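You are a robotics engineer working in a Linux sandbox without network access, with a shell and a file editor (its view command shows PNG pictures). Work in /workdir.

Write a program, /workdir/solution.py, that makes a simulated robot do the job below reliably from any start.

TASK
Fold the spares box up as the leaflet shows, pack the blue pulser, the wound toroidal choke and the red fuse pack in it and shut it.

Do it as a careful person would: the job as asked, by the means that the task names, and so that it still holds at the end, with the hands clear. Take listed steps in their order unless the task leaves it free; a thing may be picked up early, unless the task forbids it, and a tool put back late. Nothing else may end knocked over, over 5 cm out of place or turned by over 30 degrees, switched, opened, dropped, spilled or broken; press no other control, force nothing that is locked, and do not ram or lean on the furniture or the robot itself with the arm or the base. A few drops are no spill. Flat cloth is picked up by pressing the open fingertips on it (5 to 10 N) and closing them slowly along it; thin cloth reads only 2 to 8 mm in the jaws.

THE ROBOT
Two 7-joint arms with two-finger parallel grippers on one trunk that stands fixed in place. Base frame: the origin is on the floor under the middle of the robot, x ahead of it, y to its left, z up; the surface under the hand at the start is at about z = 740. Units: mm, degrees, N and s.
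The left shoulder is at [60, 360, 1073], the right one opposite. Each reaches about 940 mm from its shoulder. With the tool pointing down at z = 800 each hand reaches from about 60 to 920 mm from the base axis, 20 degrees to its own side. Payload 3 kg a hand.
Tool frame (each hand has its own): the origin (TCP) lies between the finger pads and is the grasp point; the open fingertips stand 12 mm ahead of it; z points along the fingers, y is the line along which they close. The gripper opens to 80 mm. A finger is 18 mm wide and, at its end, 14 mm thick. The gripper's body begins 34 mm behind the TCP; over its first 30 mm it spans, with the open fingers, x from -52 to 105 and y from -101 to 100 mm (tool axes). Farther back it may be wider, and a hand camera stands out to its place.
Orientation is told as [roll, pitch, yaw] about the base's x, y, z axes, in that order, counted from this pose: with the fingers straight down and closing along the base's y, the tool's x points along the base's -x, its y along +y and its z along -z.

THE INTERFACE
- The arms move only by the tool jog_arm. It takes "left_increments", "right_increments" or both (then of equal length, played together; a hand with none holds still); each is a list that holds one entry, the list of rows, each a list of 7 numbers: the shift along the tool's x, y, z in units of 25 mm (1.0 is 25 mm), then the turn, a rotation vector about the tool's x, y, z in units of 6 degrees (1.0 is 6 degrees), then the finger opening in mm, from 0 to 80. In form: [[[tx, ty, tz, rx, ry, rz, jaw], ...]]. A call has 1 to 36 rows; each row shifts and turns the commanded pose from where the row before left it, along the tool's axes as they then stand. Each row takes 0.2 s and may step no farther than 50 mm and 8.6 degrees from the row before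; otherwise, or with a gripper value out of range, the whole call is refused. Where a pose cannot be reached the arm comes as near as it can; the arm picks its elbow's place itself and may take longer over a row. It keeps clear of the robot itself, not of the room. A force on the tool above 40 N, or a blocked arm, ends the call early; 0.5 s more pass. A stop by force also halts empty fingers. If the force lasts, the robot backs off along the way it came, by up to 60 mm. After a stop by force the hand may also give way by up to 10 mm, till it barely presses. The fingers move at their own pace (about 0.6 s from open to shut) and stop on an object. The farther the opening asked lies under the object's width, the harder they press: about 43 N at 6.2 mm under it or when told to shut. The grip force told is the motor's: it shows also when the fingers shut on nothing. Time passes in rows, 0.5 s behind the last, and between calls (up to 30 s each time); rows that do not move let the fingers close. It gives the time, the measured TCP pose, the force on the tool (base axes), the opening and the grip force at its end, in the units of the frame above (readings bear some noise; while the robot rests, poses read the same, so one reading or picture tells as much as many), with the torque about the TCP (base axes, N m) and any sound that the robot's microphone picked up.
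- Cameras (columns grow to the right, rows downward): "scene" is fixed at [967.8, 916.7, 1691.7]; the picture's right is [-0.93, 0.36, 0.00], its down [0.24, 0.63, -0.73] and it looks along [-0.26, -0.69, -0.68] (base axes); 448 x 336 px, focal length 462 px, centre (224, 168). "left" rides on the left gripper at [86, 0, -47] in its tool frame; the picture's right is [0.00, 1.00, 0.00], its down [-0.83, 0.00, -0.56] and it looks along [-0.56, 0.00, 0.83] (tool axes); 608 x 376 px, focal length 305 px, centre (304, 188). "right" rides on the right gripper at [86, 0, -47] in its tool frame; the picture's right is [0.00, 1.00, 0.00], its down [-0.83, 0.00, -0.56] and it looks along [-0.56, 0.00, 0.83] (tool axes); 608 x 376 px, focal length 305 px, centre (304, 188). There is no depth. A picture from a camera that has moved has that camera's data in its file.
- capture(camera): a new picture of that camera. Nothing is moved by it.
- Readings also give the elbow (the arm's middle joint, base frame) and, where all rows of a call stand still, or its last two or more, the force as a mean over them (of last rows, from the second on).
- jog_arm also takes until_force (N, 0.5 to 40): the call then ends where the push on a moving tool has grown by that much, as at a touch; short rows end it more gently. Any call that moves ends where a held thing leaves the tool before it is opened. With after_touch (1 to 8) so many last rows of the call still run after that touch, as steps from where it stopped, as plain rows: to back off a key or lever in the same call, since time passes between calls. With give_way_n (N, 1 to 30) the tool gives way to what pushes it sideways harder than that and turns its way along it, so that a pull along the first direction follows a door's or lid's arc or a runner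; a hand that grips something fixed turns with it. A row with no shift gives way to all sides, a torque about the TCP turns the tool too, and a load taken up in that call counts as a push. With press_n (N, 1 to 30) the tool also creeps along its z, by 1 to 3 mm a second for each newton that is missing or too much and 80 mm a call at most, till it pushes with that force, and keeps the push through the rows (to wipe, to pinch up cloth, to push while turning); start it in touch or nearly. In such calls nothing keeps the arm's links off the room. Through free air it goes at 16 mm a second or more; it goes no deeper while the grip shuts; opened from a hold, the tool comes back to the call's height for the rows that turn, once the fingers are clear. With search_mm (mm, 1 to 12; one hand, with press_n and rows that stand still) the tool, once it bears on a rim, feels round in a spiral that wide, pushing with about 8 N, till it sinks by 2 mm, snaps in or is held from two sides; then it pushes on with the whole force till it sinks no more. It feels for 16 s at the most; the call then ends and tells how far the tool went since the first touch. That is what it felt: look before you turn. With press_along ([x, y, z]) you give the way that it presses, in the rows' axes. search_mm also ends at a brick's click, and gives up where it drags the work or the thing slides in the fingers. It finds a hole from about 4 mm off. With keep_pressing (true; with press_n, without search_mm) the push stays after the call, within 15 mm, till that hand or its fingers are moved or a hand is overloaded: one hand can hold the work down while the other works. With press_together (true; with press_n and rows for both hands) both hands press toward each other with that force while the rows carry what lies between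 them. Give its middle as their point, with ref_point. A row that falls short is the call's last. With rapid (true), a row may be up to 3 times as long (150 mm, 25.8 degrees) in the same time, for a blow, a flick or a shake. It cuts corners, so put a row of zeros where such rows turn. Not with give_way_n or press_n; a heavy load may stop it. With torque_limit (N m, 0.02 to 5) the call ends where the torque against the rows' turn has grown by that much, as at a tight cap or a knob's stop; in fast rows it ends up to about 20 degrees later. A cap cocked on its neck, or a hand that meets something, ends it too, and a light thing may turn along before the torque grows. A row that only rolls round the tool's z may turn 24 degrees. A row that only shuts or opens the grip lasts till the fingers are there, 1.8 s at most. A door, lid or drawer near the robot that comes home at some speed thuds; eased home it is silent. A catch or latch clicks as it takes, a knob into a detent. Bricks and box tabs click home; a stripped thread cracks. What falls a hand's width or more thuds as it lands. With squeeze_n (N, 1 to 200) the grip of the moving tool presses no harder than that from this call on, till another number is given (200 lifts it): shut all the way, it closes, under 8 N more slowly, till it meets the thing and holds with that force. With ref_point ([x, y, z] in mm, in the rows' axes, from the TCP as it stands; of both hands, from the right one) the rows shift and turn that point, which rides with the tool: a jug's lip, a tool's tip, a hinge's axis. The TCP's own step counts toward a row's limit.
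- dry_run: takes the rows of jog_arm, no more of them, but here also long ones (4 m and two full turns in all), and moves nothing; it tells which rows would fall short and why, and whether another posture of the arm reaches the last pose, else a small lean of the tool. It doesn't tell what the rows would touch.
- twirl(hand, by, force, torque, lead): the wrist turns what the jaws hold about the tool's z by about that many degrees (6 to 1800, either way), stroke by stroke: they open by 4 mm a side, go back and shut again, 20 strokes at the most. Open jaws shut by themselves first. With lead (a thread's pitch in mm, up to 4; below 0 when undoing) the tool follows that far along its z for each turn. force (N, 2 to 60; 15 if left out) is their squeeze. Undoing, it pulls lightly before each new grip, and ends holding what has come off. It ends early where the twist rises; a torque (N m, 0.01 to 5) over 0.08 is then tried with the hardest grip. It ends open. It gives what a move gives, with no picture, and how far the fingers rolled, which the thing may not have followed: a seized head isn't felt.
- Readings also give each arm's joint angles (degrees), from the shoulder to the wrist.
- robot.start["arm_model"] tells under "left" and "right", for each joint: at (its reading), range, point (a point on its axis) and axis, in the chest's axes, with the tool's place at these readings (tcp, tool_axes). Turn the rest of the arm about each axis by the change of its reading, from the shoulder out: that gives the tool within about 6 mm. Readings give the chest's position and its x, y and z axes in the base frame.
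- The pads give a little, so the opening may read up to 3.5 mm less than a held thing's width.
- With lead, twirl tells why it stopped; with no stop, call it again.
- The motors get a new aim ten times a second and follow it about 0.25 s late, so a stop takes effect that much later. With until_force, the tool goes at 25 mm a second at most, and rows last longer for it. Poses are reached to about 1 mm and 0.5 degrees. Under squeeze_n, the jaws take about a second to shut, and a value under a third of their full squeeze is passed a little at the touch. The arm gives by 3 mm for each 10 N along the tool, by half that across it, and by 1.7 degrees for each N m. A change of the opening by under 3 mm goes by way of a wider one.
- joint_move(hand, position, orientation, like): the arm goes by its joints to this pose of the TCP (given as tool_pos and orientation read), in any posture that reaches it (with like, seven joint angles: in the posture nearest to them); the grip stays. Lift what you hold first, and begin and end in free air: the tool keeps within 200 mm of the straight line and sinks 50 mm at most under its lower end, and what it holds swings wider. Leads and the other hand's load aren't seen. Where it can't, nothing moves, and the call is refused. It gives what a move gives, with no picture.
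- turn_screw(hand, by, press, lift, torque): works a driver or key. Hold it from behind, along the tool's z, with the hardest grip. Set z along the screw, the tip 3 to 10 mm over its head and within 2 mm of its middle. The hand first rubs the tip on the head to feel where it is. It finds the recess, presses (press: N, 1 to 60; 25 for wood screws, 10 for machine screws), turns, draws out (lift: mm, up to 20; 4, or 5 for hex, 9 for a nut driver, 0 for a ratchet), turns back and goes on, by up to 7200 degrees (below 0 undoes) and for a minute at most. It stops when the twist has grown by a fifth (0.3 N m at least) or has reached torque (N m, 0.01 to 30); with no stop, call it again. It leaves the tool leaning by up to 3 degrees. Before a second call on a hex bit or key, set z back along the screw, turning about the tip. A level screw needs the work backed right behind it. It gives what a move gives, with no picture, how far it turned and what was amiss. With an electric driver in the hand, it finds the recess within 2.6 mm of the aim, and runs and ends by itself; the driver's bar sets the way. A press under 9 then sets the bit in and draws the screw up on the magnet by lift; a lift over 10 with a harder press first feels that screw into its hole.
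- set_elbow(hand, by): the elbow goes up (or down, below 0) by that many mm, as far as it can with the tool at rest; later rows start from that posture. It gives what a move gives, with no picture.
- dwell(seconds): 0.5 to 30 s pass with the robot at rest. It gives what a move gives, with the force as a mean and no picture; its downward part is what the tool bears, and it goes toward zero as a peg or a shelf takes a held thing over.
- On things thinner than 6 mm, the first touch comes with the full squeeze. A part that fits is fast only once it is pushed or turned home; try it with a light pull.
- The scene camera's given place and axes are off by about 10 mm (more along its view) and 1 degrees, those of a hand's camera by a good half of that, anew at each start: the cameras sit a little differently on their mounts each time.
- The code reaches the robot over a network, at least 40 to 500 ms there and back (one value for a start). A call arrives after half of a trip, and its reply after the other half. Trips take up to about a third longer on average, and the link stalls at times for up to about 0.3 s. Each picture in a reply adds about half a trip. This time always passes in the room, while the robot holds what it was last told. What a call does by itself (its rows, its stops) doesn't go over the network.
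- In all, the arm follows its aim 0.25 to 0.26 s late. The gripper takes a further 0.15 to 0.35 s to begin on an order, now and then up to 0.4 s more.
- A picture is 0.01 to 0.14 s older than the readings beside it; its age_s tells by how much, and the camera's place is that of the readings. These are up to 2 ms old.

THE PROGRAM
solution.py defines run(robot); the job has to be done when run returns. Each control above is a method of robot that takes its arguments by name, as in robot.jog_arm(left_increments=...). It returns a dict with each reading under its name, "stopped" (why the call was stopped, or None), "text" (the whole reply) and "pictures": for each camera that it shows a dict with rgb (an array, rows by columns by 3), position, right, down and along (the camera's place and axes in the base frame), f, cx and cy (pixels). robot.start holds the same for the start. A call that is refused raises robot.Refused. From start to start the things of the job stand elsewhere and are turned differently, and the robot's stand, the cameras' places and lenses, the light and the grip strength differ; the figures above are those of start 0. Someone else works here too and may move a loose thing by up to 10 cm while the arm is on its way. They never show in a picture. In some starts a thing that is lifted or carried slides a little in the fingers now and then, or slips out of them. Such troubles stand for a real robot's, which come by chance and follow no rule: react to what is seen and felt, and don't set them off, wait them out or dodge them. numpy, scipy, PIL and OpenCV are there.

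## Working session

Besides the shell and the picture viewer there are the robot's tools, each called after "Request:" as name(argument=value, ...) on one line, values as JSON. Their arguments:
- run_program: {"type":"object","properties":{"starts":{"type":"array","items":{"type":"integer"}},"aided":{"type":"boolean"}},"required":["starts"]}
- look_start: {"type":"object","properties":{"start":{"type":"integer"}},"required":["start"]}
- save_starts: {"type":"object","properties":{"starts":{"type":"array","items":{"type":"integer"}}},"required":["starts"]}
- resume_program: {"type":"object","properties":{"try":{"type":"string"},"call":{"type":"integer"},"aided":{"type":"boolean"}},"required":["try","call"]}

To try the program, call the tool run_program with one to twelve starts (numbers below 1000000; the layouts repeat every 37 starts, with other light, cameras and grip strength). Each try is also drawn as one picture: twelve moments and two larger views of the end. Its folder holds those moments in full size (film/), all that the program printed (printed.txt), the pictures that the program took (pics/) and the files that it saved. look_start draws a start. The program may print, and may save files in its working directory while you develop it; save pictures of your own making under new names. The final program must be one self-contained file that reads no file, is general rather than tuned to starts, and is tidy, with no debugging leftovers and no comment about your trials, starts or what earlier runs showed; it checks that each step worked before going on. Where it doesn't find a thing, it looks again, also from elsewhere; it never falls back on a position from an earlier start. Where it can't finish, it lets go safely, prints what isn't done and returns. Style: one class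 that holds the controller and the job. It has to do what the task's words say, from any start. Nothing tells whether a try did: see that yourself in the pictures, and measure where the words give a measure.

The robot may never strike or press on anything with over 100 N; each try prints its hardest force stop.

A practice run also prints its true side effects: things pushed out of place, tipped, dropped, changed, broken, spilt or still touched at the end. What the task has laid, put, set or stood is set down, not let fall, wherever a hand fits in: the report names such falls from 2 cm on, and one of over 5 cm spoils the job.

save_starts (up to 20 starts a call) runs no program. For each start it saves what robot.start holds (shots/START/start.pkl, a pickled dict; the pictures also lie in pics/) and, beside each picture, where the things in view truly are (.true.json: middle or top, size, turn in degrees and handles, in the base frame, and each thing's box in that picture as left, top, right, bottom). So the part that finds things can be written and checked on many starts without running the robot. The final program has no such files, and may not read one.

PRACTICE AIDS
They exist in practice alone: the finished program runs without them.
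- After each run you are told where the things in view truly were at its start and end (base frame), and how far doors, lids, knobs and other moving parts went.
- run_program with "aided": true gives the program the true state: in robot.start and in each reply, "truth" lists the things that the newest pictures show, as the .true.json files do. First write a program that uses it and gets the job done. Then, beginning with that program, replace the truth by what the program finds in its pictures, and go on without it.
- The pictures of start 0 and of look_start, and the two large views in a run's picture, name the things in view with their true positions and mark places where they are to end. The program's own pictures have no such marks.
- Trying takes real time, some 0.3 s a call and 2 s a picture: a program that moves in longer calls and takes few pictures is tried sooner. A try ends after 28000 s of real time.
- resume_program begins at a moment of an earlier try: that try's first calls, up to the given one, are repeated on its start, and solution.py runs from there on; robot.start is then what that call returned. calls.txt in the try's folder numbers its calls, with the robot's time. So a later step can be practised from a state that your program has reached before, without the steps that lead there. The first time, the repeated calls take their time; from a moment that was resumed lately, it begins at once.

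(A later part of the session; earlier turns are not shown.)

```bash
cd /workdir && wc -l src/*.py && cat src/a_head.py src/b_motion.py
```

```text
  193 src/a_head.py
  241 src/b_motion.py
  303 src/c_vision.py
  500 src/d_job.py
    3 src/e_run.py
 1240 total
"""Folds the spares box up, packs the three parts into it and shuts it.

The job is planned in the box frame: its origin lies on the table under the middle of the box's
floor, y points to the lid and z up. The "lid hand" works from the +y and -x sides and the "tray
hand" from the -y and +x sides; x is mirrored where that keeps the arms from crossing.

A hand's pose is [x, y, z, az, lx, ly, jaw]: the point between the fingertips, the azimuth of its
camera, the lean of its wrist toward x and y, and the opening. Units are mm, degrees and N.
"""
import contextlib
import itertools
import re

import cv2
import numpy as np
from scipy.optimize import differential_evolution
from scipy.spatial.transform import Rotation

HANDS = ('left', 'right')
CAMERAS = (*HANDS, 'scene')
BACKDROP, INNER_FACE, OUTER_FACE = range(3)
FINGER_ROW = 284  # the fingers fill a hand's picture from here down
GOOD_FIT, POOR_FIT = .66, .55  # shares of the box's edges that the pictures bear out
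CAMERA_SPREAD = (5, 5, 5, .7, .7, .7, 2.5)
POSE = ('x', 'y', 'z', 'az', 'lx', 'ly', 'jaw')
TABLE = 740.0
SHOULDER = {'left': np.array([60., 360, 1073]), 'right': np.array([60., -360, 1073])}
MID_AZIMUTH = {'left': 97., 'right': 263.}  # the middle of each wrist's range
ARM_CRAMPED, ARM_SPAN = 350.0, 708.0  # shoulder to wrist: where the elbow swings out, and nearly stretched
HIGH_Z = 260.0  # fingertips at this height keep the gripper above the leaflet
PARKING = {'left': ((430, 340, 1040), (440, 430, 1040)), 'right': ((410, -170, 1040), (530, -260, 1250))}
FINGER = 9.0  # half a finger's width
FINGER_END = 14.0  # a fingertip's thickness
SKIM = 0.9  # height at which a fingertip meets the edge of flat card

# The blank's creases, and the widths of the panels beyond them.
SIDE_X, SIDE_WIDTH = 81.5, 48.3
WING_X, WING_WIDTH = 77.0, 39.5
FLAP_Y, FLAP_WIDTH = 275.2, 39.8
EAR_Y, WALL_Y, TOP_Y, INNER_Y = 75.7, 79.1, 127.2, 133.8
CARD = 3.0

# Each panel's parent, outward azimuth and outline from its crease on. Only the half at +x is given.
HALF_BLANK = {
    'floor': (None, 90, [(SIDE_X, -WALL_Y), (SIDE_X, WALL_Y)]),
    'front wall': ('floor', -90, [(83, -WALL_Y), (83, -TOP_Y)]),
    'wall top': ('front wall', -90, [(78.5, -TOP_Y), (78.5, -INNER_Y)]),
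    'inner wall': ('wall top', -90, [(78.5, -INNER_Y), (75.5, -180)]),
    'back wall': ('floor', 90, [(SIDE_X, WALL_Y), (SIDE_X, TOP_Y)]),
    'lid': ('back wall', 90, [(WING_X, TOP_Y), (WING_X, FLAP_Y)]),
    'flap': ('lid', 90, [(72, FLAP_Y), (61, 315)]),
    '{} side': ('floor', 0, [(SIDE_X, -EAR_Y), (129.8, -EAR_Y), (129.8, EAR_Y), (SIDE_X, EAR_Y)]),
    '{} front ear': ('{} side', -90, [(84.7, -EAR_Y), (84.7, -135), (118, -135), (127.8, -116), (127.8, -EAR_Y)]),
    '{} back ear': ('{} side', 90, [(84.7, EAR_Y), (84.7, 131), (118, 131), (127.8, 112), (127.8, EAR_Y)]),
    '{} wing': ('lid', 0, [(WING_X, 132), (92, 137), (105, 152), (116.5, 174), (116.5, 254), (WING_X, 270)]),
}

FRONT, BACK = ('front wall', 'wall top', 'inner wall'), ('back wall', 'lid', 'flap')

# The angles at which a panel may come to rest.
RANGES = {'floor': (0, 0), 'side': (0, 115), 'front ear': (-45, 115), 'back ear': (-45, 115),
          'front wall': (0, 93), 'wall top': (0, 95), 'inner wall': (0, 125),
          'back wall': (0, 92), 'lid': (-5, 120), 'wing': (0, 125), 'flap': (0, 110)}

# Size of each part, and its place in the box with the camera's azimuth there.
PARTS = {'blue pulser': (46, 55, 21), 'wound toroidal choke': (42, 42, 20), 'red fuse pack': (52, 30, 20)}
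PLACES = {'blue pulser': (20, -25, -90), 'wound toroidal choke': (26, 41, -90), 'red fuse pack': (-39, 12, 180)}
FLAT, *TIPPED = [0, 1, 2], [0, 2, 1], [1, 2, 0]  # the ways in which a part's axes can lie

# The leaflet's printed face, from the middle of its foot; it leans back toward +y.
LEAFLET = np.array([(-210, 0, 0), (210, 0, 0), (210, 134, 265), (-210, 134, 265)], float)

# The gripper's body, its camera and the wrist: spans in the tool's x and y and in height over the fingertips.
HAND_BOXES = [((-27, 27), (-100, 100), (46, 115)), ((-52, 105), (-25, 25), (52, 100)), ((-52, 52), (-52, 52), (115, 280))]


def vec(*values):
    return np.array(values, float)


def unit(v):
    return v / np.linalg.norm(v)


def cos(degrees):
    return np.cos(np.radians(degrees))


def sin(degrees):
    return np.sin(np.radians(degrees))


def heading(degrees):
    return vec(cos(degrees), sin(degrees))


def azimuth(v):
    return np.degrees(np.arctan2(v[1], v[0]))


def wrap(angle, middle=0.0):
    return (angle - middle + 180) % 360 - 180 + middle


def ramp(value, nought, one):
    return np.clip((value - nought) / (one - nought), 0, 1)


def sample(image, pixels):
    return cv2.remap(image.astype(np.float32, copy=False), pixels.astype(np.float32), None, cv2.INTER_LINEAR,
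                     borderMode=cv2.BORDER_REPLICATE)


def rotation(rotvec):
    return cv2.Rodrigues(np.radians(np.asarray(rotvec, float)))[0]


def along_outline(corners, spacing):
    """Points along a closed outline, and the outline's direction at each."""
    points, directions = [], []
    for start, end in zip(corners, np.roll(corners, -1, 0)):
        count = int(np.linalg.norm(end - start) / spacing) + 1
        points += [start + (end - start) * (i + .5) / count for i in range(count)]
        directions += [unit(end - start)] * count
    return np.array(points), np.array(directions)


def rectangle(centre, yaw, size, z):
    corners = np.array([(-1, -1, 0), (1, -1, 0), (1, 1, 0), (-1, 1, 0)]) * size / 2
    return corners @ rotation((0, 0, yaw)).T + (*centre[:2], z)


def whole_blank():
    """Each panel's parent, a point on its crease, the crease's direction and the outline in the card's middle plane."""
    panels = {}
    for name, (parent, az, half) in HALF_BLANK.items():
        for word, side in (('left', -1), ('right', 1)):
            corners = half if '{}' in name else half + [(-x, y) for x, y in half[::-1]]
            outline = np.array([(side * x, y, CARD / 2) for x, y in corners])
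            panels[name.format(word)] = parent and parent.format(word), outline[0], vec(sin(az), -side * cos(az), 0), outline
    return panels


def edge_samples(outline):
    """Pairs of close points along the edges of both faces."""
    points, directions = along_outline(outline, 7)
    pairs = np.stack([points, points + directions], 1)
    return np.concatenate([pairs + (0, 0, side * CARD / 2) for side in (-1, 1)])


PANELS = whole_blank()
ANGLE_LIMITS = np.array([RANGES[re.sub('left |right ', '', name)] for name in PANELS], float)
EDGE_SAMPLES = {name: edge_samples(panel[3]) for name, panel in PANELS.items()}
CHOKE_RING = np.array([(*radius * heading(az), z) for radius, z in ((16, -2), (18, 2), (16, 6), (12, 8)) for az in range(0, 360, 20)])


def lowest(cost, bounds, guess, effort):
    guess = np.clip(guess, bounds[:, 0] + 1e-6, bounds[:, 1] - 1e-6)
    return differential_evolution(cost, bounds, x0=guess, popsize=7, maxiter=effort, tol=0, polish=False, seed=0).x


def prepared(camera, picture):
    """A picture, cut off above the fingers, with the colour maps that the fits use."""
    rgb = picture['rgb'][:FINGER_ROW if camera in HANDS else None]
    red, green, blue = np.moveaxis(np.log(cv2.GaussianBlur(rgb.astype(np.float32), (0, 0), .9) + 6), 2, 0)
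    warmth, tint = red - blue, green - (red + blue) / 2
    greyish = (abs(warmth) < .3) & (abs(tint) < .1)
    if greyish.any():
        warmth, tint = warmth - np.percentile(warmth[greyish], 25), tint - np.median(tint[greyish])
    brown = ramp(warmth, .25, .42) * ramp(tint, -.08, -.02) * ramp(tint, .28, .2)
    step = 9 if camera in HANDS else 5
    grid = np.mgrid[4:rgb.shape[1]:step, 4:rgb.shape[0]:step].reshape(2, -1).T
    return dict(picture, camera=camera, position=vec(*picture['position']),
                axes=np.column_stack([picture[key] for key in ('right', 'down', 'along')]),
                light=green, warmth=warmth, grid=grid, brown=cv2.blur(brown, (5, 5))[grid[:, 1], grid[:, 0]],
                colours=dict(zip(PARTS, (warmth < -.4, tint > .11 + abs(warmth - .1) / 14, (tint < -.2) & (warmth > .35)))))


def coloured_points(part, eye):
    """Points whose hull is what an eye sees of a part's colour, both from the part's middle. The pulser's ends are black."""
    if part == 'wound toroidal choke':
        return CHOKE_RING
    signs, half = np.array(list(itertools.product((-1, 1), repeat=3))), vec(*PARTS[part]) / 2
    if part == 'blue pulser':
        return signs[(signs * eye > (half[0] + np.linalg.norm(eye) / 9, np.inf, 0)).any(1)] * (half - (0, 1.5, 0))
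    return signs * half


def to(x=None, y=None, z=None, **more):
    """A waypoint in the box frame; what it leaves out stays as it is. n is its least number of rows."""
    return {key: value for key, value in dict(x=x, y=y, z=z, **more).items() if value is not None}


class BoxPacker:
    def __init__(self, robot):
        self.robot = robot
        self.reading = robot.start
        self.aim = {hand: self.measured(hand) for hand in HANDS}
        self.origin, self.yaw, self.mirror = vec(0, 0, TABLE), 0.0, 1
        self.lid_hand, self.tray_hand = HANDS
        self.first_origin = self.origin
        self.angle = dict.fromkeys(PANELS, 0.0)
        self.free_z = 130.0
        self.parts, self.leaflet, self.carrier = {}, None, None
        self.camera_fix = {camera: np.zeros(7) for camera in CAMERAS}  # shift, turn, per cent of focal length

    # ------------------------------------------------------------------ frames

    @property
    def box_axes(self):
        return rotation((0, 0, self.yaw)) * (self.mirror, 1, 1)

    @staticmethod
    def tool_axes(pose):
        return rotation((-pose[5], pose[4], 0)) @ rotation((0, 0, pose[3])) * (1, -1, -1)

    def other(self, hand):
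        return HANDS[1 - HANDS.index(hand)]

    def measured(self, hand):
        axes = Rotation.from_euler('xyz', self.reading[hand + '_orientation'], degrees=True).as_matrix()
        axes = axes * (-1, 1, -1)
        up = -axes[:, 2]
        lean = heading(azimuth(up)) * np.degrees(np.arctan2(np.hypot(*up[:2]), up[2]))
        camera = azimuth(rotation((lean[1], -lean[0], 0)) @ axes[:, 0])
        return vec(*(self.reading[hand + '_tool_pos'] - 12 * up), wrap(camera, MID_AZIMUTH[hand]), *lean,
                   np.clip(self.reading[hand + '_width'], 0, 80))

    def in_box(self, pose):
        axes = self.box_axes.T
        return vec(*axes @ (pose[:3] - self.origin), azimuth(axes[:2, :2] @ heading(pose[3])),
                   *axes[:2, :2] @ pose[4:6], pose[6])

    def in_base(self, hand, pose):
        axes = self.box_axes
        camera = wrap(azimuth(axes[:2, :2] @ heading(pose[3])), MID_AZIMUTH[hand])
        return vec(*(axes @ pose[:3] + self.origin), camera, *axes[:2, :2] @ pose[4:6], pose[6])

    def resolve(self, hand, waypoint, before=None):
        """The pose in the base frame that a waypoint stands for."""
        local = self.in_box(self.aim[hand] if before is None else before)
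        return self.in_base(hand, vec(*(waypoint.get(key, value) for key, value in zip(POSE, local))))

    def waypoint(self, pose):
        return dict(zip(POSE, self.in_box(pose)))

    def place(self, hand):
        return self.in_box(self.measured(hand))

    def force(self, hand):
        return self.box_axes.T @ self.reading[hand + '_force']

    def wrist(self, hand, pose):
        axes = self.tool_axes(pose)
        top = pose[:3] - 222 * axes[:, 2]
        return top + 88 * unit(axes[:, :2] @ axes[:, :2].T @ (SHOULDER[hand] - top))

    def stretch(self, hand, pose):
        return np.linalg.norm(self.wrist(hand, pose) - SHOULDER[hand])

    def within_reach(self, hand, waypoint):
        """The waypoint, drawn toward the shoulder as far as it has to be."""
        pose = self.resolve(hand, waypoint)
        while self.stretch(hand, pose) > ARM_SPAN:
            pose[:2] += 4 * unit((SHOULDER[hand] - pose[:3])[:2])
        return dict(waypoint, **to(*self.in_box(pose)[:2]))

    def share_work(self):
        """The lid goes to the hand on the side that it points to."""
        leftward = heading(azimuth(self.origin) + 83)
        self.lid_hand, self.tray_hand = HANDS if heading(self.yaw + 90) @ leftward > 0 else HANDS[::-1]
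        self.mirror = -1 if (heading(self.yaw) @ leftward > 0) == (self.lid_hand == 'left') else 1

    # ------------------------------------------------------------------ motion

    def interpolate(self, hand, waypoints, before=None):
        pose, poses = self.aim[hand] if before is None else before, []
        for waypoint in waypoints:
            goal = self.resolve(hand, waypoint, pose)
            step = goal - pose
            rows = np.ceil(max(np.linalg.norm(step[:3]) / 40, np.linalg.norm(step[3:6]) / 7.5, waypoint.get('n', 1)))
            poses += [vec(*(pose + step * i / rows)[:6], goal[6]) for i in range(1, int(rows) + 1)]
            pose = goal
        return poses

    def increments(self, pose, poses):
        rows = []
        for goal in poses:
            old, new = self.tool_axes(pose), self.tool_axes(goal)
            shift = goal[:3] - pose[:3] - 12 * (new[:, 2] - old[:, 2])
            turn = Rotation.from_matrix(old.T @ new).as_rotvec(degrees=True)
            rows.append(vec(*old.T @ shift / 25, *turn / 6, goal[6]).tolist())
            pose = goal
        return [rows]

    def jog(self, tracks, **options):
        rows = {hand + '_increments': self.increments(self.aim[hand], poses) for hand, poses in tracks.items()}
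        self.reading = self.robot.jog_arm(**rows, **options)
        self.aim.update({hand: poses[-1].copy() for hand, poses in tracks.items()})
        text = self.reading['text']
        if self.reading['stopped'] or 'out of reach' in text:
            for hand in HANDS:
                self.aim[hand][:6] = self.measured(hand)[:6]
        return text

    def move(self, paths, resumes=2, **options):
        """Leads the hands through their waypoints together, going on after a passing jolt. Returns what was told."""
        tracks = {hand: self.interpolate(hand, waypoints) for hand, waypoints in paths.items()}
        told = ''
        while any(tracks.values()):
            rows = max(map(len, tracks.values()))
            tracks = {hand: poses + poses[-1:] * (rows - len(poses)) for hand, poses in tracks.items()}
            before = {hand: self.aim[hand].copy() for hand in HANDS}
            text = self.jog({hand: poses[:36] for hand, poses in tracks.items()}, **options)
            told += text
            stop = self.reading['stopped'] or ''
            short = [hand for hand, poses in tracks.items() if np.linalg.norm((poses[:36][-1] - self.aim[hand])[:3]) > 6]
            if not stop and not short:
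                tracks = {hand: poses[36:] for hand, poses in tracks.items()}
                continue
            if resumes and re.search('the other arm|arm on something outside', text):
                for hand in HANDS:
                    self.raise_elbow(hand, -30, 400 if 'the other arm' in text else 40)
            elif resumes and not stop and re.search('joint [13] at its end', text):
                self.reading = self.robot.set_elbow(hand=short[0], by=-50)
            elif not resumes or not stop or re.search(r'blocked \((?!hand on something outside)', stop):
                raise InterruptedError('a hand was stopped' if stop else 'a hand could not reach its place')
            resumes, options = resumes - 1, {}
            row = re.search(r'row (\d+)', stop or text)
            done = max(0, (int(row.group(1)) if row else min(rows, 36)) - 2)
            for hand in HANDS:
                rest = ([before[hand]] + tracks[hand])[done:] if hand in tracks else [before[hand]]
                tracks[hand] = [self.aim[hand] + (rest[0] - self.aim[hand]) * i / 4 for i in (1, 2, 3)] + rest
        return told

    def go(self, hand, *waypoints, **options):
        return self.move({hand: waypoints}, **options)

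    def travel(self, hand, *waypoints):
        """Moves a hand through free air. Near the shoulder the elbow swings out, so it is raised again every few rows."""
        poses = self.interpolate(hand, waypoints)
        while poses:
            rows = 4 if min(self.stretch(hand, pose) for pose in poses[:12]) < 480 else 12
            self.go(hand, *map(self.waypoint, poses[:rows]), resumes=0)
            poses = poses[rows:]
            self.raise_elbow(hand, -130, 25)

    def raise_elbow(self, hand, least, most):
        """Raises an elbow that has swung outward by less or more than that."""
        outward = unit(np.cross((0, 0, SHOULDER[hand][1]), self.wrist(hand, self.aim[hand]) - SHOULDER[hand]))
        if not least < (self.reading[hand + '_elbow'] - SHOULDER[hand]) @ outward < most:
            self.reading = self.robot.set_elbow(hand=hand, by=100)

    def untwist(self, hand):
        """Turns back an upper arm that has rolled over, since its joints would soon come to their ends."""
        swing, lift, roll, *forearm = map(float, self.reading[hand + '_joint angles'])
        half_turn = 180 if roll > 0 else -180
        if lift < 0 and abs(roll) > 50 and abs(swing + half_turn) < 150:
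            with contextlib.suppress(self.robot.Refused):
                self.reading = self.robot.joint_move(
                    hand=hand, position=self.reading[hand + '_tool_pos'], orientation=self.reading[hand + '_orientation'],
                    like=[swing + half_turn, -lift, roll - half_turn, *forearm])
        self.raise_elbow(hand, -50, 110)

    def upward(self, hand):
        return to(z=max(self.free_z, self.aim[hand][2] - TABLE), n=3)

    def rise(self):
        """Lifts both hands clear. One that leans toward its shoulder from close by comes upright on the way."""
        tops = {hand: self.upward(hand) for hand in HANDS}
        for hand, top in tops.items():
            leaning, upright = (self.stretch(hand, self.resolve(hand, waypoint)) for waypoint in (top, dict(top, lx=0, ly=0)))
            if leaning < ARM_CRAMPED:
                self.raise_elbow(hand, -130, 60)
            if leaning < min(upright, ARM_CRAMPED):
                top.update(lx=0, ly=0)
        try:
            self.move({hand: [top] for hand, top in tops.items()})
        except InterruptedError:
            back = {hand: self.aim[hand] + vec(*25 * unit(SHOULDER[hand] - self.aim[hand][:3]), 0, 0, 0, 0) for hand in HANDS}
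            self.move({hand: [to(*self.in_box(back[hand])[:3], n=3), self.upward(hand)] for hand in HANDS})

    def station(self, places):
        """Brings both hands above new places. Where one has to turn, they first make room for each other."""
        places = {hand: dict(place, z=self.free_z) for hand, place in places.items()}
        goals = {hand: self.resolve(hand, places[hand]) for hand in HANDS}
        paths = {hand: [self.upward(hand)] for hand in HANDS}
        steps = [goals[hand] - self.aim[hand] for hand in HANDS]
        if any(abs(step[3]) > 20 or step[2] < -50 for step in steps):
            rows = int(max(max(abs(step[3]) / 7, np.linalg.norm(step[:3]) / 35) for step in steps)) + 1
            for poses, n in ((self.aim, 4), (goals, rows)):
                local = {hand: self.in_box(poses[hand]) for hand in HANDS}
                apart = unit(vec(-1, 1))
                lack = max(0, 250 - (local[self.lid_hand] - local[self.tray_hand])[:2] @ apart)
                for hand, share in ((self.lid_hand, .5), (self.tray_hand, -.5)):
                    x, y = local[hand][:2] + apart * lack * share
                    via = to(x, y, self.upward(hand)['z'], az=local[hand][3], lx=0, ly=0, n=n)
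                    paths[hand].append(self.within_reach(hand, via))
        self.move({hand: paths[hand] + [dict(places[hand], n=4)] for hand in HANDS})
        for hand in HANDS:
            self.untwist(hand)
            self.aim[hand][:6] += .4 * (self.measured(hand) - self.aim[hand])[:6]
        return places

    def hold_and_reach(self, worker, start, hold, height=CARD, press=20):
        """The worker goes down to its start while the other hand pins the card to the table."""
        holder = self.other(worker)
        self.station({worker: start, holder: hold})
        rows = int(self.free_z / 35) + 1
        touch = height + FINGER * sin(np.hypot(hold['lx'], hold['ly']))
        self.move({worker: [dict(start, z=start['z'] + 9, n=rows), to(z=start['z'] + 3, n=3), to(z=start['z'], n=4)],
                   holder: [dict(hold, z=touch + 8, n=rows), to(z=touch + 1, n=3), to(z=touch - press / 2.3, n=4)]})
        if self.force(holder)[2] < .8 * press:
            self.bear_on(holder, lambda depth: to(z=touch - depth), vec(0, 0, 1), press / 2.3 + 2.5, press - 1)

    def skim_table(self, hand, dip):
        """Brings the fingertips' lowest corner, dip under their middle, to just above the table top."""
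        for _ in range(4):
            z = self.place(hand)[2] - dip
            if z < 1.4 and self.force(hand)[2] < 3:
                return
            self.aim[hand][2] += z - SKIM if z >= 1.4 else -.7
            self.go(hand, to(z=SKIM + dip, n=max(1, int(z * 1.5))))

    def bear_on(self, hand, waypoint_at, away, depth, push):
        """Pushes deeper until the card pushes back along `away`; returns the depth that it took."""
        lack = 0
        for _ in range(3):
            depth += min(2.5, lack / 1.5)
            self.go(hand, dict(waypoint_at(depth), n=4), to(n=2), resumes=4)
            lack = push - self.force(hand) @ away
            if lack < 2.5:
                break
        return depth
```

```bash
cd /workdir && cat src/d_job.py | head -330
```

```text
    # ------------------------------------------------------------------ folding

    def step(self, what, done, action, expected=None, tries=3):
        """Repeats an action until the pictures show that it has worked. It should leave panels at the expected angles."""
        for _ in range(tries):
            if done():
                return
            try:
                action()
            except InterruptedError as trouble:
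                print(f'{what}: {trouble}')
                self.let_go()
            self.rise()
            self.survey(expected or {})
        if not done():
            raise RuntimeError(what)

    def crowding(self, axis):
        """From 0 to 1, how much room to the side the far arm needs when the hands work along the box's x or y."""
        in_line = self.box_axes[:2, axis] @ unit(self.origin[:2]) * (-1, 1)[axis]
        far_hand = self.lid_hand if in_line > 0 else self.tray_hand
        return np.interp(abs(in_line), {'left': (.85, 1), 'right': (.55, .92)}[far_hand], (0, 1))

    def stagger(self):
        return 15 + 30 * self.crowding(1)

    def crease(self, panel):
        """Hand, point on the crease, outward azimuth, width and the hand's lean along the crease, to its own side."""
        if panel == 'flap':
            return self.lid_hand, vec(-15, FLAP_Y), 90, FLAP_WIDTH, vec(-14, 0)
        side = -1 if 'left' in panel else 1
        hand = self.lid_hand if side < 0 else self.tray_hand
        if 'side' in panel:
            def room(y):
                pose = self.in_base(hand, vec(side * (SIDE_X + SIDE_WIDTH + 16), y, 0, 90 - 90 * side, 0, 0, 30))
                return min(8, self.clearance(hand, pose, self.obstacles())) - abs(y + side * 30 * self.crowding(0)) / 20

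            return hand, vec(side * SIDE_X, max(range(-50, 51, 5), key=room)), 90 - 90 * side, SIDE_WIDTH, vec(0, 0)
        if side < 0:
            return hand, vec(-WING_X, 200 + 25 * self.crowding(0)), 180, WING_WIDTH, vec(0, 0)
        return hand, vec(WING_X, 200), 0, WING_WIDTH, vec(0, -12)

    def lift_edge(self, hand, across, outward, width, angle, crush=0):
        """Catches a flat panel's edge by friction and bends it up, so that a gap stays under it.

        The finger's arc shrinks by crush on the way, which drives the crease down onto the table.
        """
        for _ in range(3):
            self.skim_table(hand, across(0, 0)['z'])
            depth = self.bear_on(hand, lambda d: across(FINGER + width - d, SKIM), vec(*outward, 0), 6, 13)
            arc = [(width - crush * ramp(a, 8, 40)) * heading(a) for a in (2, 5, 8, 12, *range(17, angle + 1, 7))]
            self.go(hand, *(across(FINGER + out - depth, SKIM + up) for out, up in arc))
            caught = self.force(hand) @ vec(*outward, 1) > 3
            self.origin = self.origin - self.box_axes[:, :2] @ outward * (depth - 3)
            self.go(hand, across(width + 17, 4 + width * sin(angle), n=3), across(width + 17, 7, n=2),
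                    across(width + 17, 2.5, n=2))
            if caught:
                return

    def fold_panel(self, panel, bend_to, lean, hold_at, hold_lean):
        """Folds a side, wing or flap by bend_to degrees, from which it springs back by about two fifths."""
        hand, hinge, az, width, sway = self.crease(panel)
        outward, dip = heading(az), FINGER_END * sin(np.linalg.norm(sway))

        def across(distance, z, tilt=0, **more):
            lx, ly = tilt * outward + sway
            return to(*(hinge + outward * distance), z + dip, lx=lx, ly=ly, **more)

        def under_edge(angle):
            return across(FINGER + (width - 4) * cos(angle), max(2.5, (width - 4) * sin(angle) - 6.5),
                          np.interp(angle, (12, 60), (0, min(lean, 10))))

        def on_face(angle, **more):
            radius, off = .66 * width, CARD / 2 + FINGER * abs(sin(angle + lean))
            return across(radius * cos(angle) + off * sin(angle), radius * sin(angle) - off * cos(angle), lean, **more)

        lx, ly = -hold_lean * outward
        hold = to(*hinge + hold_at, az=az + 180, lx=lx, ly=ly, jaw=80 if 'side' in panel else 60)
        now = self.angle[panel]
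        first = float(np.clip(now - 15, 12, 60))
        start = across(width - 4, 7) if now < 10 else across(width * cos(now) + 15, under_edge(first)['z'] - dip)
        self.hold_and_reach(hand, dict(start, az=az, jaw=0 if dip else 30), hold)
        if now < 10:  # coming from over the card, the fingers cannot land on a part that lies close by
            self.go(hand, across(width + 15, 7, n=4), across(width + 15, 4, n=2), across(width + 15, SKIM, n=4))
            self.lift_edge(hand, across, outward, width, 38)
        path = [dict(under_edge(first), n=3)] + [under_edge(a) for a in np.linspace(first, 76, 8)[1:]]
        if bend_to > 90:
            sweep = np.linspace(95, bend_to, 2 + int(bend_to - 95) // 15)
            path += [on_face(a, n=2 if a < 135 else 5) for a in sweep] + [to(n=14)]
            path += [on_face(a) for a in sweep[::-2]] + [across(22, .8 * width, lean, n=2)]
        self.go(hand, *path, across(width + 15, width, n=3))

    def fold_sides(self):
        left, right, y = 'left side', 'right side', 65 * self.crowding(0)
        self.step('raising the first side', lambda: self.angle[left] > 22,
                  lambda: self.fold_panel(left, 76, 10, (112, -y), 8), {left: 38})
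        self.step('folding the second side', lambda: self.angle[right] > 72,
                  lambda: self.fold_panel(right, 156, 15, (-115, y), 12), {right: 82, 'right front ear': -25, 'right back ear': -25})
        self.step('folding the first side', lambda: self.angle[left] > 72,
                  lambda: self.fold_panel(left, 156, 20, (128, -y), 0), {left: 82, 'left front ear': -20, 'left back ear': -20})

    def fold_ear(self, ear, side, end):
        """Swings an ear inward with the pad of the outer finger; low at first, lest the side lean in."""
        hand, jaw, bend_to = self.lid_hand if end > 0 else self.tray_hand, 32, 154

        def at(angle, z):
            off = CARD / 2 + 7 * abs(cos(angle)) + FINGER * abs(sin(angle))
            return to(side * (SIDE_X - 40 * sin(angle) + off * cos(angle) - 7 - jaw / 2),
                      end * (EAR_Y + 40 * cos(angle) + off * sin(angle)), z)

        hold = to(end * min(self.stagger(), 35), -end * 115, az=-end * 90, lx=0, ly=-end * 18, jaw=70)
        gap = 7 + SIDE_WIDTH * max(0, cos(self.angle[PANELS[ear][0]]))
        start = dict(at(min(-20, self.angle[ear]), 11), az=end * 90, lx=0, ly=end * 12, jaw=jaw + 2 * gap)
        self.hold_and_reach(hand, start, hold)
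        self.go(hand, to(jaw=jaw, n=2), *(at(a, 11) for a in (-15, 0, 15, 30, 45)), at(60, 14), at(75, 18), at(90, 20),
                *(at(a, 20) for a in np.linspace(102, bend_to, 5)), to(n=18),
                *(at(a, 24) for a in np.linspace(bend_to - 15, 45, 5)))

    def fold_ears(self):
        for end, name in ((-1, 'front'), (1, 'back')):
            for side, ear in ((-1, f'left {name} ear'), (1, f'right {name} ear')):
                self.step(f'folding a {name} ear', lambda: self.angle[ear] > 65, lambda: self.fold_ear(ear, side, end), {ear: 85})

    def back_hold(self):
        return to(-self.stagger(), 114, az=90, lx=0, ly=20, jaw=50)

    def curl_front(self):
        """Creases the inner wall and stands it up. Pushing down on its edge keeps the narrow wall top from giving way."""
        hand, width = self.tray_hand, 46

        def across(distance, z, **more):
            return to(0, -INNER_Y - distance, z, **more)

        def on_edge(angle):
            overlap = np.interp(angle, (25, 90), (5, 18))
            return across(FINGER - 4 + width * cos(angle), max(2.5, 2 + width * sin(angle) - overlap))

        def on_face(angle):
            return across(*(vec(FINGER, 3) + 27 * heading(angle) + CARD / 2 * heading(angle - 90)), n=2)

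        now = self.front_slope()
        first = float(np.clip(now - 20, 12, 50))
        start = across(width + 15, SKIM if now < 12 else on_edge(first)['z'], az=-90, lx=0, ly=0, jaw=12)
        self.hold_and_reach(hand, start, self.back_hold(), press=25)
        if now < 12:
            self.lift_edge(hand, across, vec(0, -1), width, 66, crush=5)
        self.go(hand, dict(on_edge(first), n=3), *(on_edge(a) for a in np.linspace(first, 90, 10)[1:]),
                *(on_face(a) for a in (115, 132, 149)), to(n=8), across(2, 32, n=2), across(28, 55, n=2))

    def front_slope(self):
        return sum(self.angle[panel] for panel in FRONT)

    def raise_front(self):
        hand = self.tray_hand

        def at(angle):
            return to(0, -WALL_Y - 50 * cos(angle) + 20 * sin(angle / 9), 22 + 49 * sin(angle), ly=angle / 9)

        self.hold_and_reach(hand, to(0, -135, 22, az=0, lx=0, ly=0, jaw=60), self.back_hold())
        self.go(hand, to(y=-130, jaw=0, n=6), *(at(a) for a in np.linspace(10, 88, 9)), to(n=10),
                to(y=-105, jaw=70, ly=0, n=4), to(y=-115, z=110, n=2))

    def roll_front(self):
        """Stands the front wall up, rolls the inner wall over the ears and down, and presses its tabs into the slots."""
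        hand, x = self.tray_hand, max(0, self.stagger() - 22)

        def pad(y, z, lean=-15, jaw=60, n=2):
            """Places the end of the inner finger's pad."""
            return to(x, y - jaw / 2 * cos(lean), z + jaw / 2 * sin(lean), ly=lean, jaw=jaw, n=n)

        on_back_ears = to(0, EAR_Y + 2, az=90, lx=0, ly=20, jaw=80)
        self.hold_and_reach(hand, dict(pad(-160, 57), az=0, lx=0), on_back_ears, height=48, press=12)
        self.go(self.lid_hand, to(y=EAR_Y - 1, z=42, jaw=61, n=5))
        self.go(hand, pad(-124, 58, n=3), pad(-103, 65), pad(-70, 66, n=3), pad(-58, 55), pad(-54, 42),
                pad(-51, 29, jaw=50), pad(-53, 18, -17, 36, 3))
        told = self.go(hand, to(y=-73, z=13, jaw=0, n=3), to(n=2))
        told += self.go(hand, to(y=-EAR_Y, z=11, ly=-8, n=4))
        told += self.go(hand, to(y=-EAR_Y, z=10, ly=0, n=4))
        self.go(self.lid_hand, to(y=84, z=56, n=2), to(-20, 115, 80, n=2))
        for _ in range(3):
            told += self.go(hand, to(z=3, n=3)) + self.go(hand, to(n=3), to(z=-7, n=6), to(n=4), squeeze_n=2)
            told += self.go(hand, to(z=0, n=4), squeeze_n=200)
            if 'click' in told:
                break
        self.go(hand, to(z=9, n=2), to(jaw=70, n=4))
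        if 'click' in told:  # a last press on its top sets the double wall square
            self.go(hand, to(z=62, n=3), to(jaw=0, n=5), to(y=1 - EAR_Y, z=55, n=2))
            self.bear_on(hand, lambda depth: to(z=52 - depth), vec(0, 0, 1), 11, 32)

    def fold_front(self):
        def edge_height():
            return self.outlines(self.angle)['inner wall'][1, 2] - TABLE

        self.step('lifting the inner wall', lambda: self.front_slope() > 55, self.curl_front, dict(zip(FRONT, (0, 15, 58))))
        self.step('raising the front wall', lambda: edge_height() > 68, self.raise_front, dict(zip(FRONT, (41, 12, 38))))
        self.step('locking the inner wall', lambda: self.front_slope() > 255, self.roll_front, dict(zip(FRONT, (89, 85, 95))))

    def slide_needed(self, lid_places, tray_places, most, height):
        """The slide along y that brings these (x, y, az, lx, ly) in easy reach, with room for the hands from that height up.

        It had best end no farther than most from the first place.
        """
        slid, obstacles = self.box_axes[:, 1] @ (self.origin - self.first_origin), self.obstacles()

        def drawbacks(slide):
            poses = [(hand, self.in_base(hand, vec(x, y + slide, 0, *turn, 30)))
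                     for hand, places in ((self.lid_hand, lid_places), (self.tray_hand, tray_places)) for x, y, *turn in places]
            stretches = [self.stretch(hand, pose) for hand, pose in poses]
            room = min(10, *(self.clearance(hand, self.backed(pose, height), obstacles) for hand, pose in poses))
            astray = max(most, slid + slide) - min(0, slide) / 2
            return max(ARM_SPAN, *stretches), astray - 2 * room, -min(ARM_CRAMPED, *stretches), abs(slide)

        return min(np.arange(-260, 240, 5.), key=drawbacks)

    def slide_blank(self, distance):
        """Draws the flat blank along its own length, with the fingertips of both hands pressed on it."""
        y = 0 if distance > 0 else -115
        places = self.station({self.lid_hand: to(-35, y + 240, az=90, lx=0, ly=0, jaw=60),
                               self.tray_hand: to(35, y, az=-90, lx=0, ly=0, jaw=60)})
        self.move({hand: [dict(place, z=12), to(z=5, n=3), to(z=0, n=3),
                          to(y=place['y'] + distance, n=int(abs(distance) / 8) + 2), to(z=12, n=3)]
                   for hand, place in places.items()})
        self.origin = self.origin + self.box_axes[:, 1] * distance * .8

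    def slide_tray(self, distance):
        """Draws the box along its own length by its front wall."""
        hand, grip, rows = self.tray_hand, to(0, -EAR_Y, az=0, lx=0, ly=0, jaw=50), int(abs(distance) / 20) + 2
        self.station({hand: grip, self.lid_hand: to(-70, 130 + max(distance, 0), az=90, lx=0, ly=0, jaw=50)})
        self.go(hand, dict(grip, z=22, n=5), to(jaw=0, n=5), to(y=distance - EAR_Y, n=rows), to(n=2), to(jaw=50, n=4))
        self.origin = self.origin + self.box_axes[:, 1] * distance

    def bring_in_reach(self, slide, *needs):
        self.step('sliding the box into reach', lambda: abs(self.slide_needed(*needs)) < 18,
                  lambda: slide(self.slide_needed(*needs)))

    def raise_lid(self):
        """Folds the back wall: one hand holds a side down while the other swings the lid up by its flap.

        That opens the flap's crease, so the flap is bent over again on the way back.
        """
        hand, holder, room = self.lid_hand, self.tray_hand, self.crowding(0)
        top, top_lean = 96 - 12 * room, 30 - 16 * room
        now = max(0, self.angle['back wall'] + .75 * self.angle['lid'] - 2)

        def at(angle, lean, **more):
            tip = vec(WALL_Y, CARD / 2) + (FLAP_Y - WALL_Y + 2 * ramp(angle, 25, top)) * heading(angle) + 19 * heading(90 + lean)
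            return to(-46, *tip, lx=0, ly=-lean, **more)

        self.station({hand: dict(at(now, 0), y=at(now, 0)['y'] + 8, az=180, jaw=60),
                      holder: to(SIDE_X, -51, az=-90, lx=0, ly=-16 - 12 * room + 14 * self.crowding(1), jaw=40)})
        self.move({hand: [to(z=at(now, 0)['z'], n=5), at(now, 0, jaw=0, n=6)],
                   holder: [to(z=33, n=5), to(jaw=0, n=6), to(z=26, n=3)]})
        self.free_z = 200.0
        with contextlib.suppress(InterruptedError):  # a swing that is cut short still has to be eased back
            self.go(hand, *(at(a, top_lean * ramp(a, 25, top)) for a in np.linspace(now + 6, top, 19)), to(n=17), resumes=1)
        pose = self.place(hand)
        back = np.linspace((azimuth(pose[1:3] - (WALL_Y, 0)) - 9, -pose[5]), (14, 47), 11)
        self.go(hand, *itertools.starmap(at, back), to(n=12), at(20, 30, n=2), at(26, 12, n=2), to(jaw=60, n=4),
                to(z=self.free_z, n=3))
        self.go(holder, to(z=33, n=2), to(jaw=40, n=3))

    def fold_lid(self):
        self.bring_in_reach(self.slide_tray, [(-134, 200, 180, 0, 0), (-15, 332, 90, -14, 0)],
                            [(134, 200, 0, 0, -12), (47, 192, 0, 16, 0), (0, -EAR_Y, 0, 0, 0)], -70, 0)
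        self.step('folding the flap', lambda: self.angle['flap'] > 52,
                  lambda: self.fold_panel('flap', 112, 15, (self.stagger() + 10, -103), 0), {'flap': 64})
        room = self.crowding(0)
        for wing, lean, hold_at in (('left wing', 11 + 5 * room, (124, -8 - 25 * room)), ('right wing', 11, (-124, 22 * room))):
            self.step('folding a wing', lambda: self.angle[wing] > 87,
                      lambda: self.fold_panel(wing, 178, lean, hold_at, lean), {wing: 95})
        self.bring_in_reach(self.slide_tray, [(-35, 283, 180, 0, 0), (-25, 265, 90, 0, 22)], [(25, -145, -90, 0, -25)], 15, 30)

    def fold_tray(self):
        self.bring_in_reach(self.slide_blank, [(-145, 0, 180, 0, 0), (92, 101, 90, 0, 12), (-92, 101, 90, 0, 12)],
                            [(145, 0, 0, 0, 0), (-92, -101, -90, 0, -12), (0, -195, 0, 0, -15)], 0, HIGH_Z)
        self.fold_sides()
        self.fold_ears()
        self.fold_front()

    # ------------------------------------------------------------------ packing

    def obstacles(self, part=None, back_wall=None):
        """Points on the other parts, on the leaflet and, with its back wall at that angle, on the box."""
        outlines = [rectangle(centre, yaw, size, TABLE + size[2])
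                    for name, (centre, yaw, size) in self.parts.items() if name != part]
        if back_wall is not None:
            outlines += self.outlines(dict(self.angle, **{'back wall': back_wall})).values()
        outlines += list(np.linspace(self.leaflet[:2], self.leaflet[:1:-1], 12))
        return np.concatenate([along_outline(outline, 15)[0] for outline in outlines])

    def clearance(self, hand, pose, points):
        """The least gap between these points and the hand or forearm. Shut jaws are taken to hold a part."""
        axes, span = self.tool_axes(pose), pose[6] / 2 + FINGER_END
        fingers = ((-FINGER, FINGER), (-span, span), (4, 46)) if pose[6] else ((-32, 32), (-42, 42), (-4, 46))
        boxes = np.array(HAND_BOXES + [fingers])
        outside = abs(((points - pose[:3]) @ axes * (1, 1, -1))[:, None] - boxes.mean(2)) - np.ptp(boxes, axis=2) / 2
        gap = (np.linalg.norm(np.maximum(outside, 0), axis=2) + np.minimum(outside.max(2), 0)).min()
        wrist = self.wrist(hand, pose)
        forearm = unit(SHOULDER[hand] - wrist)
        nearest = wrist + np.outer(np.clip((points - wrist) @ forearm, -50, 400), forearm)
        to_own_shoulder = (np.linalg.norm((vec(wrist, pose[:3]) - SHOULDER[hand])[:, :2], axis=1) - (0, 70)).min()
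        return min(gap, np.linalg.norm(points - nearest, axis=1).min() - 70, (to_own_shoulder - 250) / 3)

    def cheapest(self, options, points, room):
        """Of options (cost, hand, poses), the best once a lack of room around the poses is added to the cost."""
        best = np.inf, None, None
        for cost, hand, poses in sorted(options, key=lambda option: option[0]):
            total = cost
            for pose in poses:
                if total < best[0]:
                    total = max(total, cost + 3 * (room - self.clearance(hand, pose, points)))
            if total < best[0]:
                best = total, hand, poses
        return best

    def plan_grasp(self, part, back_wall):
        """The least awkward grasp as (cost, hand, pose). A far part is taken with the wrist leaning back."""
        centre, yaw, size = self.parts[part]
        options = []
        for hand, turn in itertools.product(HANDS, range(0, 360, 15)):
            skew, az = abs(wrap(4 * turn)) / 4, wrap(yaw + turn, MID_AZIMUTH[hand])
            jaw, twist = min(80, size[0] * abs(sin(turn)) + size[1] * abs(cos(turn)) + 20), abs(az - MID_AZIMUTH[hand])
            for lean, short in ((0, 0), (-10, 0), (10, 0), (20, 0), (30, 0), (40, 0), (42, 10)):
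                tip = centre + vec(*-short * heading(az), max(4, 2 + FINGER * abs(sin(lean)), size[2] - 30))
                pose = vec(*tip, az, *-lean * heading(az), jaw)
                if self.stretch(hand, pose) < ARM_SPAN + 5 and twist < 150:
                    cost = .6 * abs(lean) + .7 * skew + short + twist / 40
                    cost += (hand == 'left') * (8 + max(0, -centre[1]) / 5)
                    options.append((cost, hand, [pose + vec(0, 0, up, 0, 0, 0, 0) for up in (0, 50, 100)] + [self.backed(pose, 76)]))
        if not options:
```

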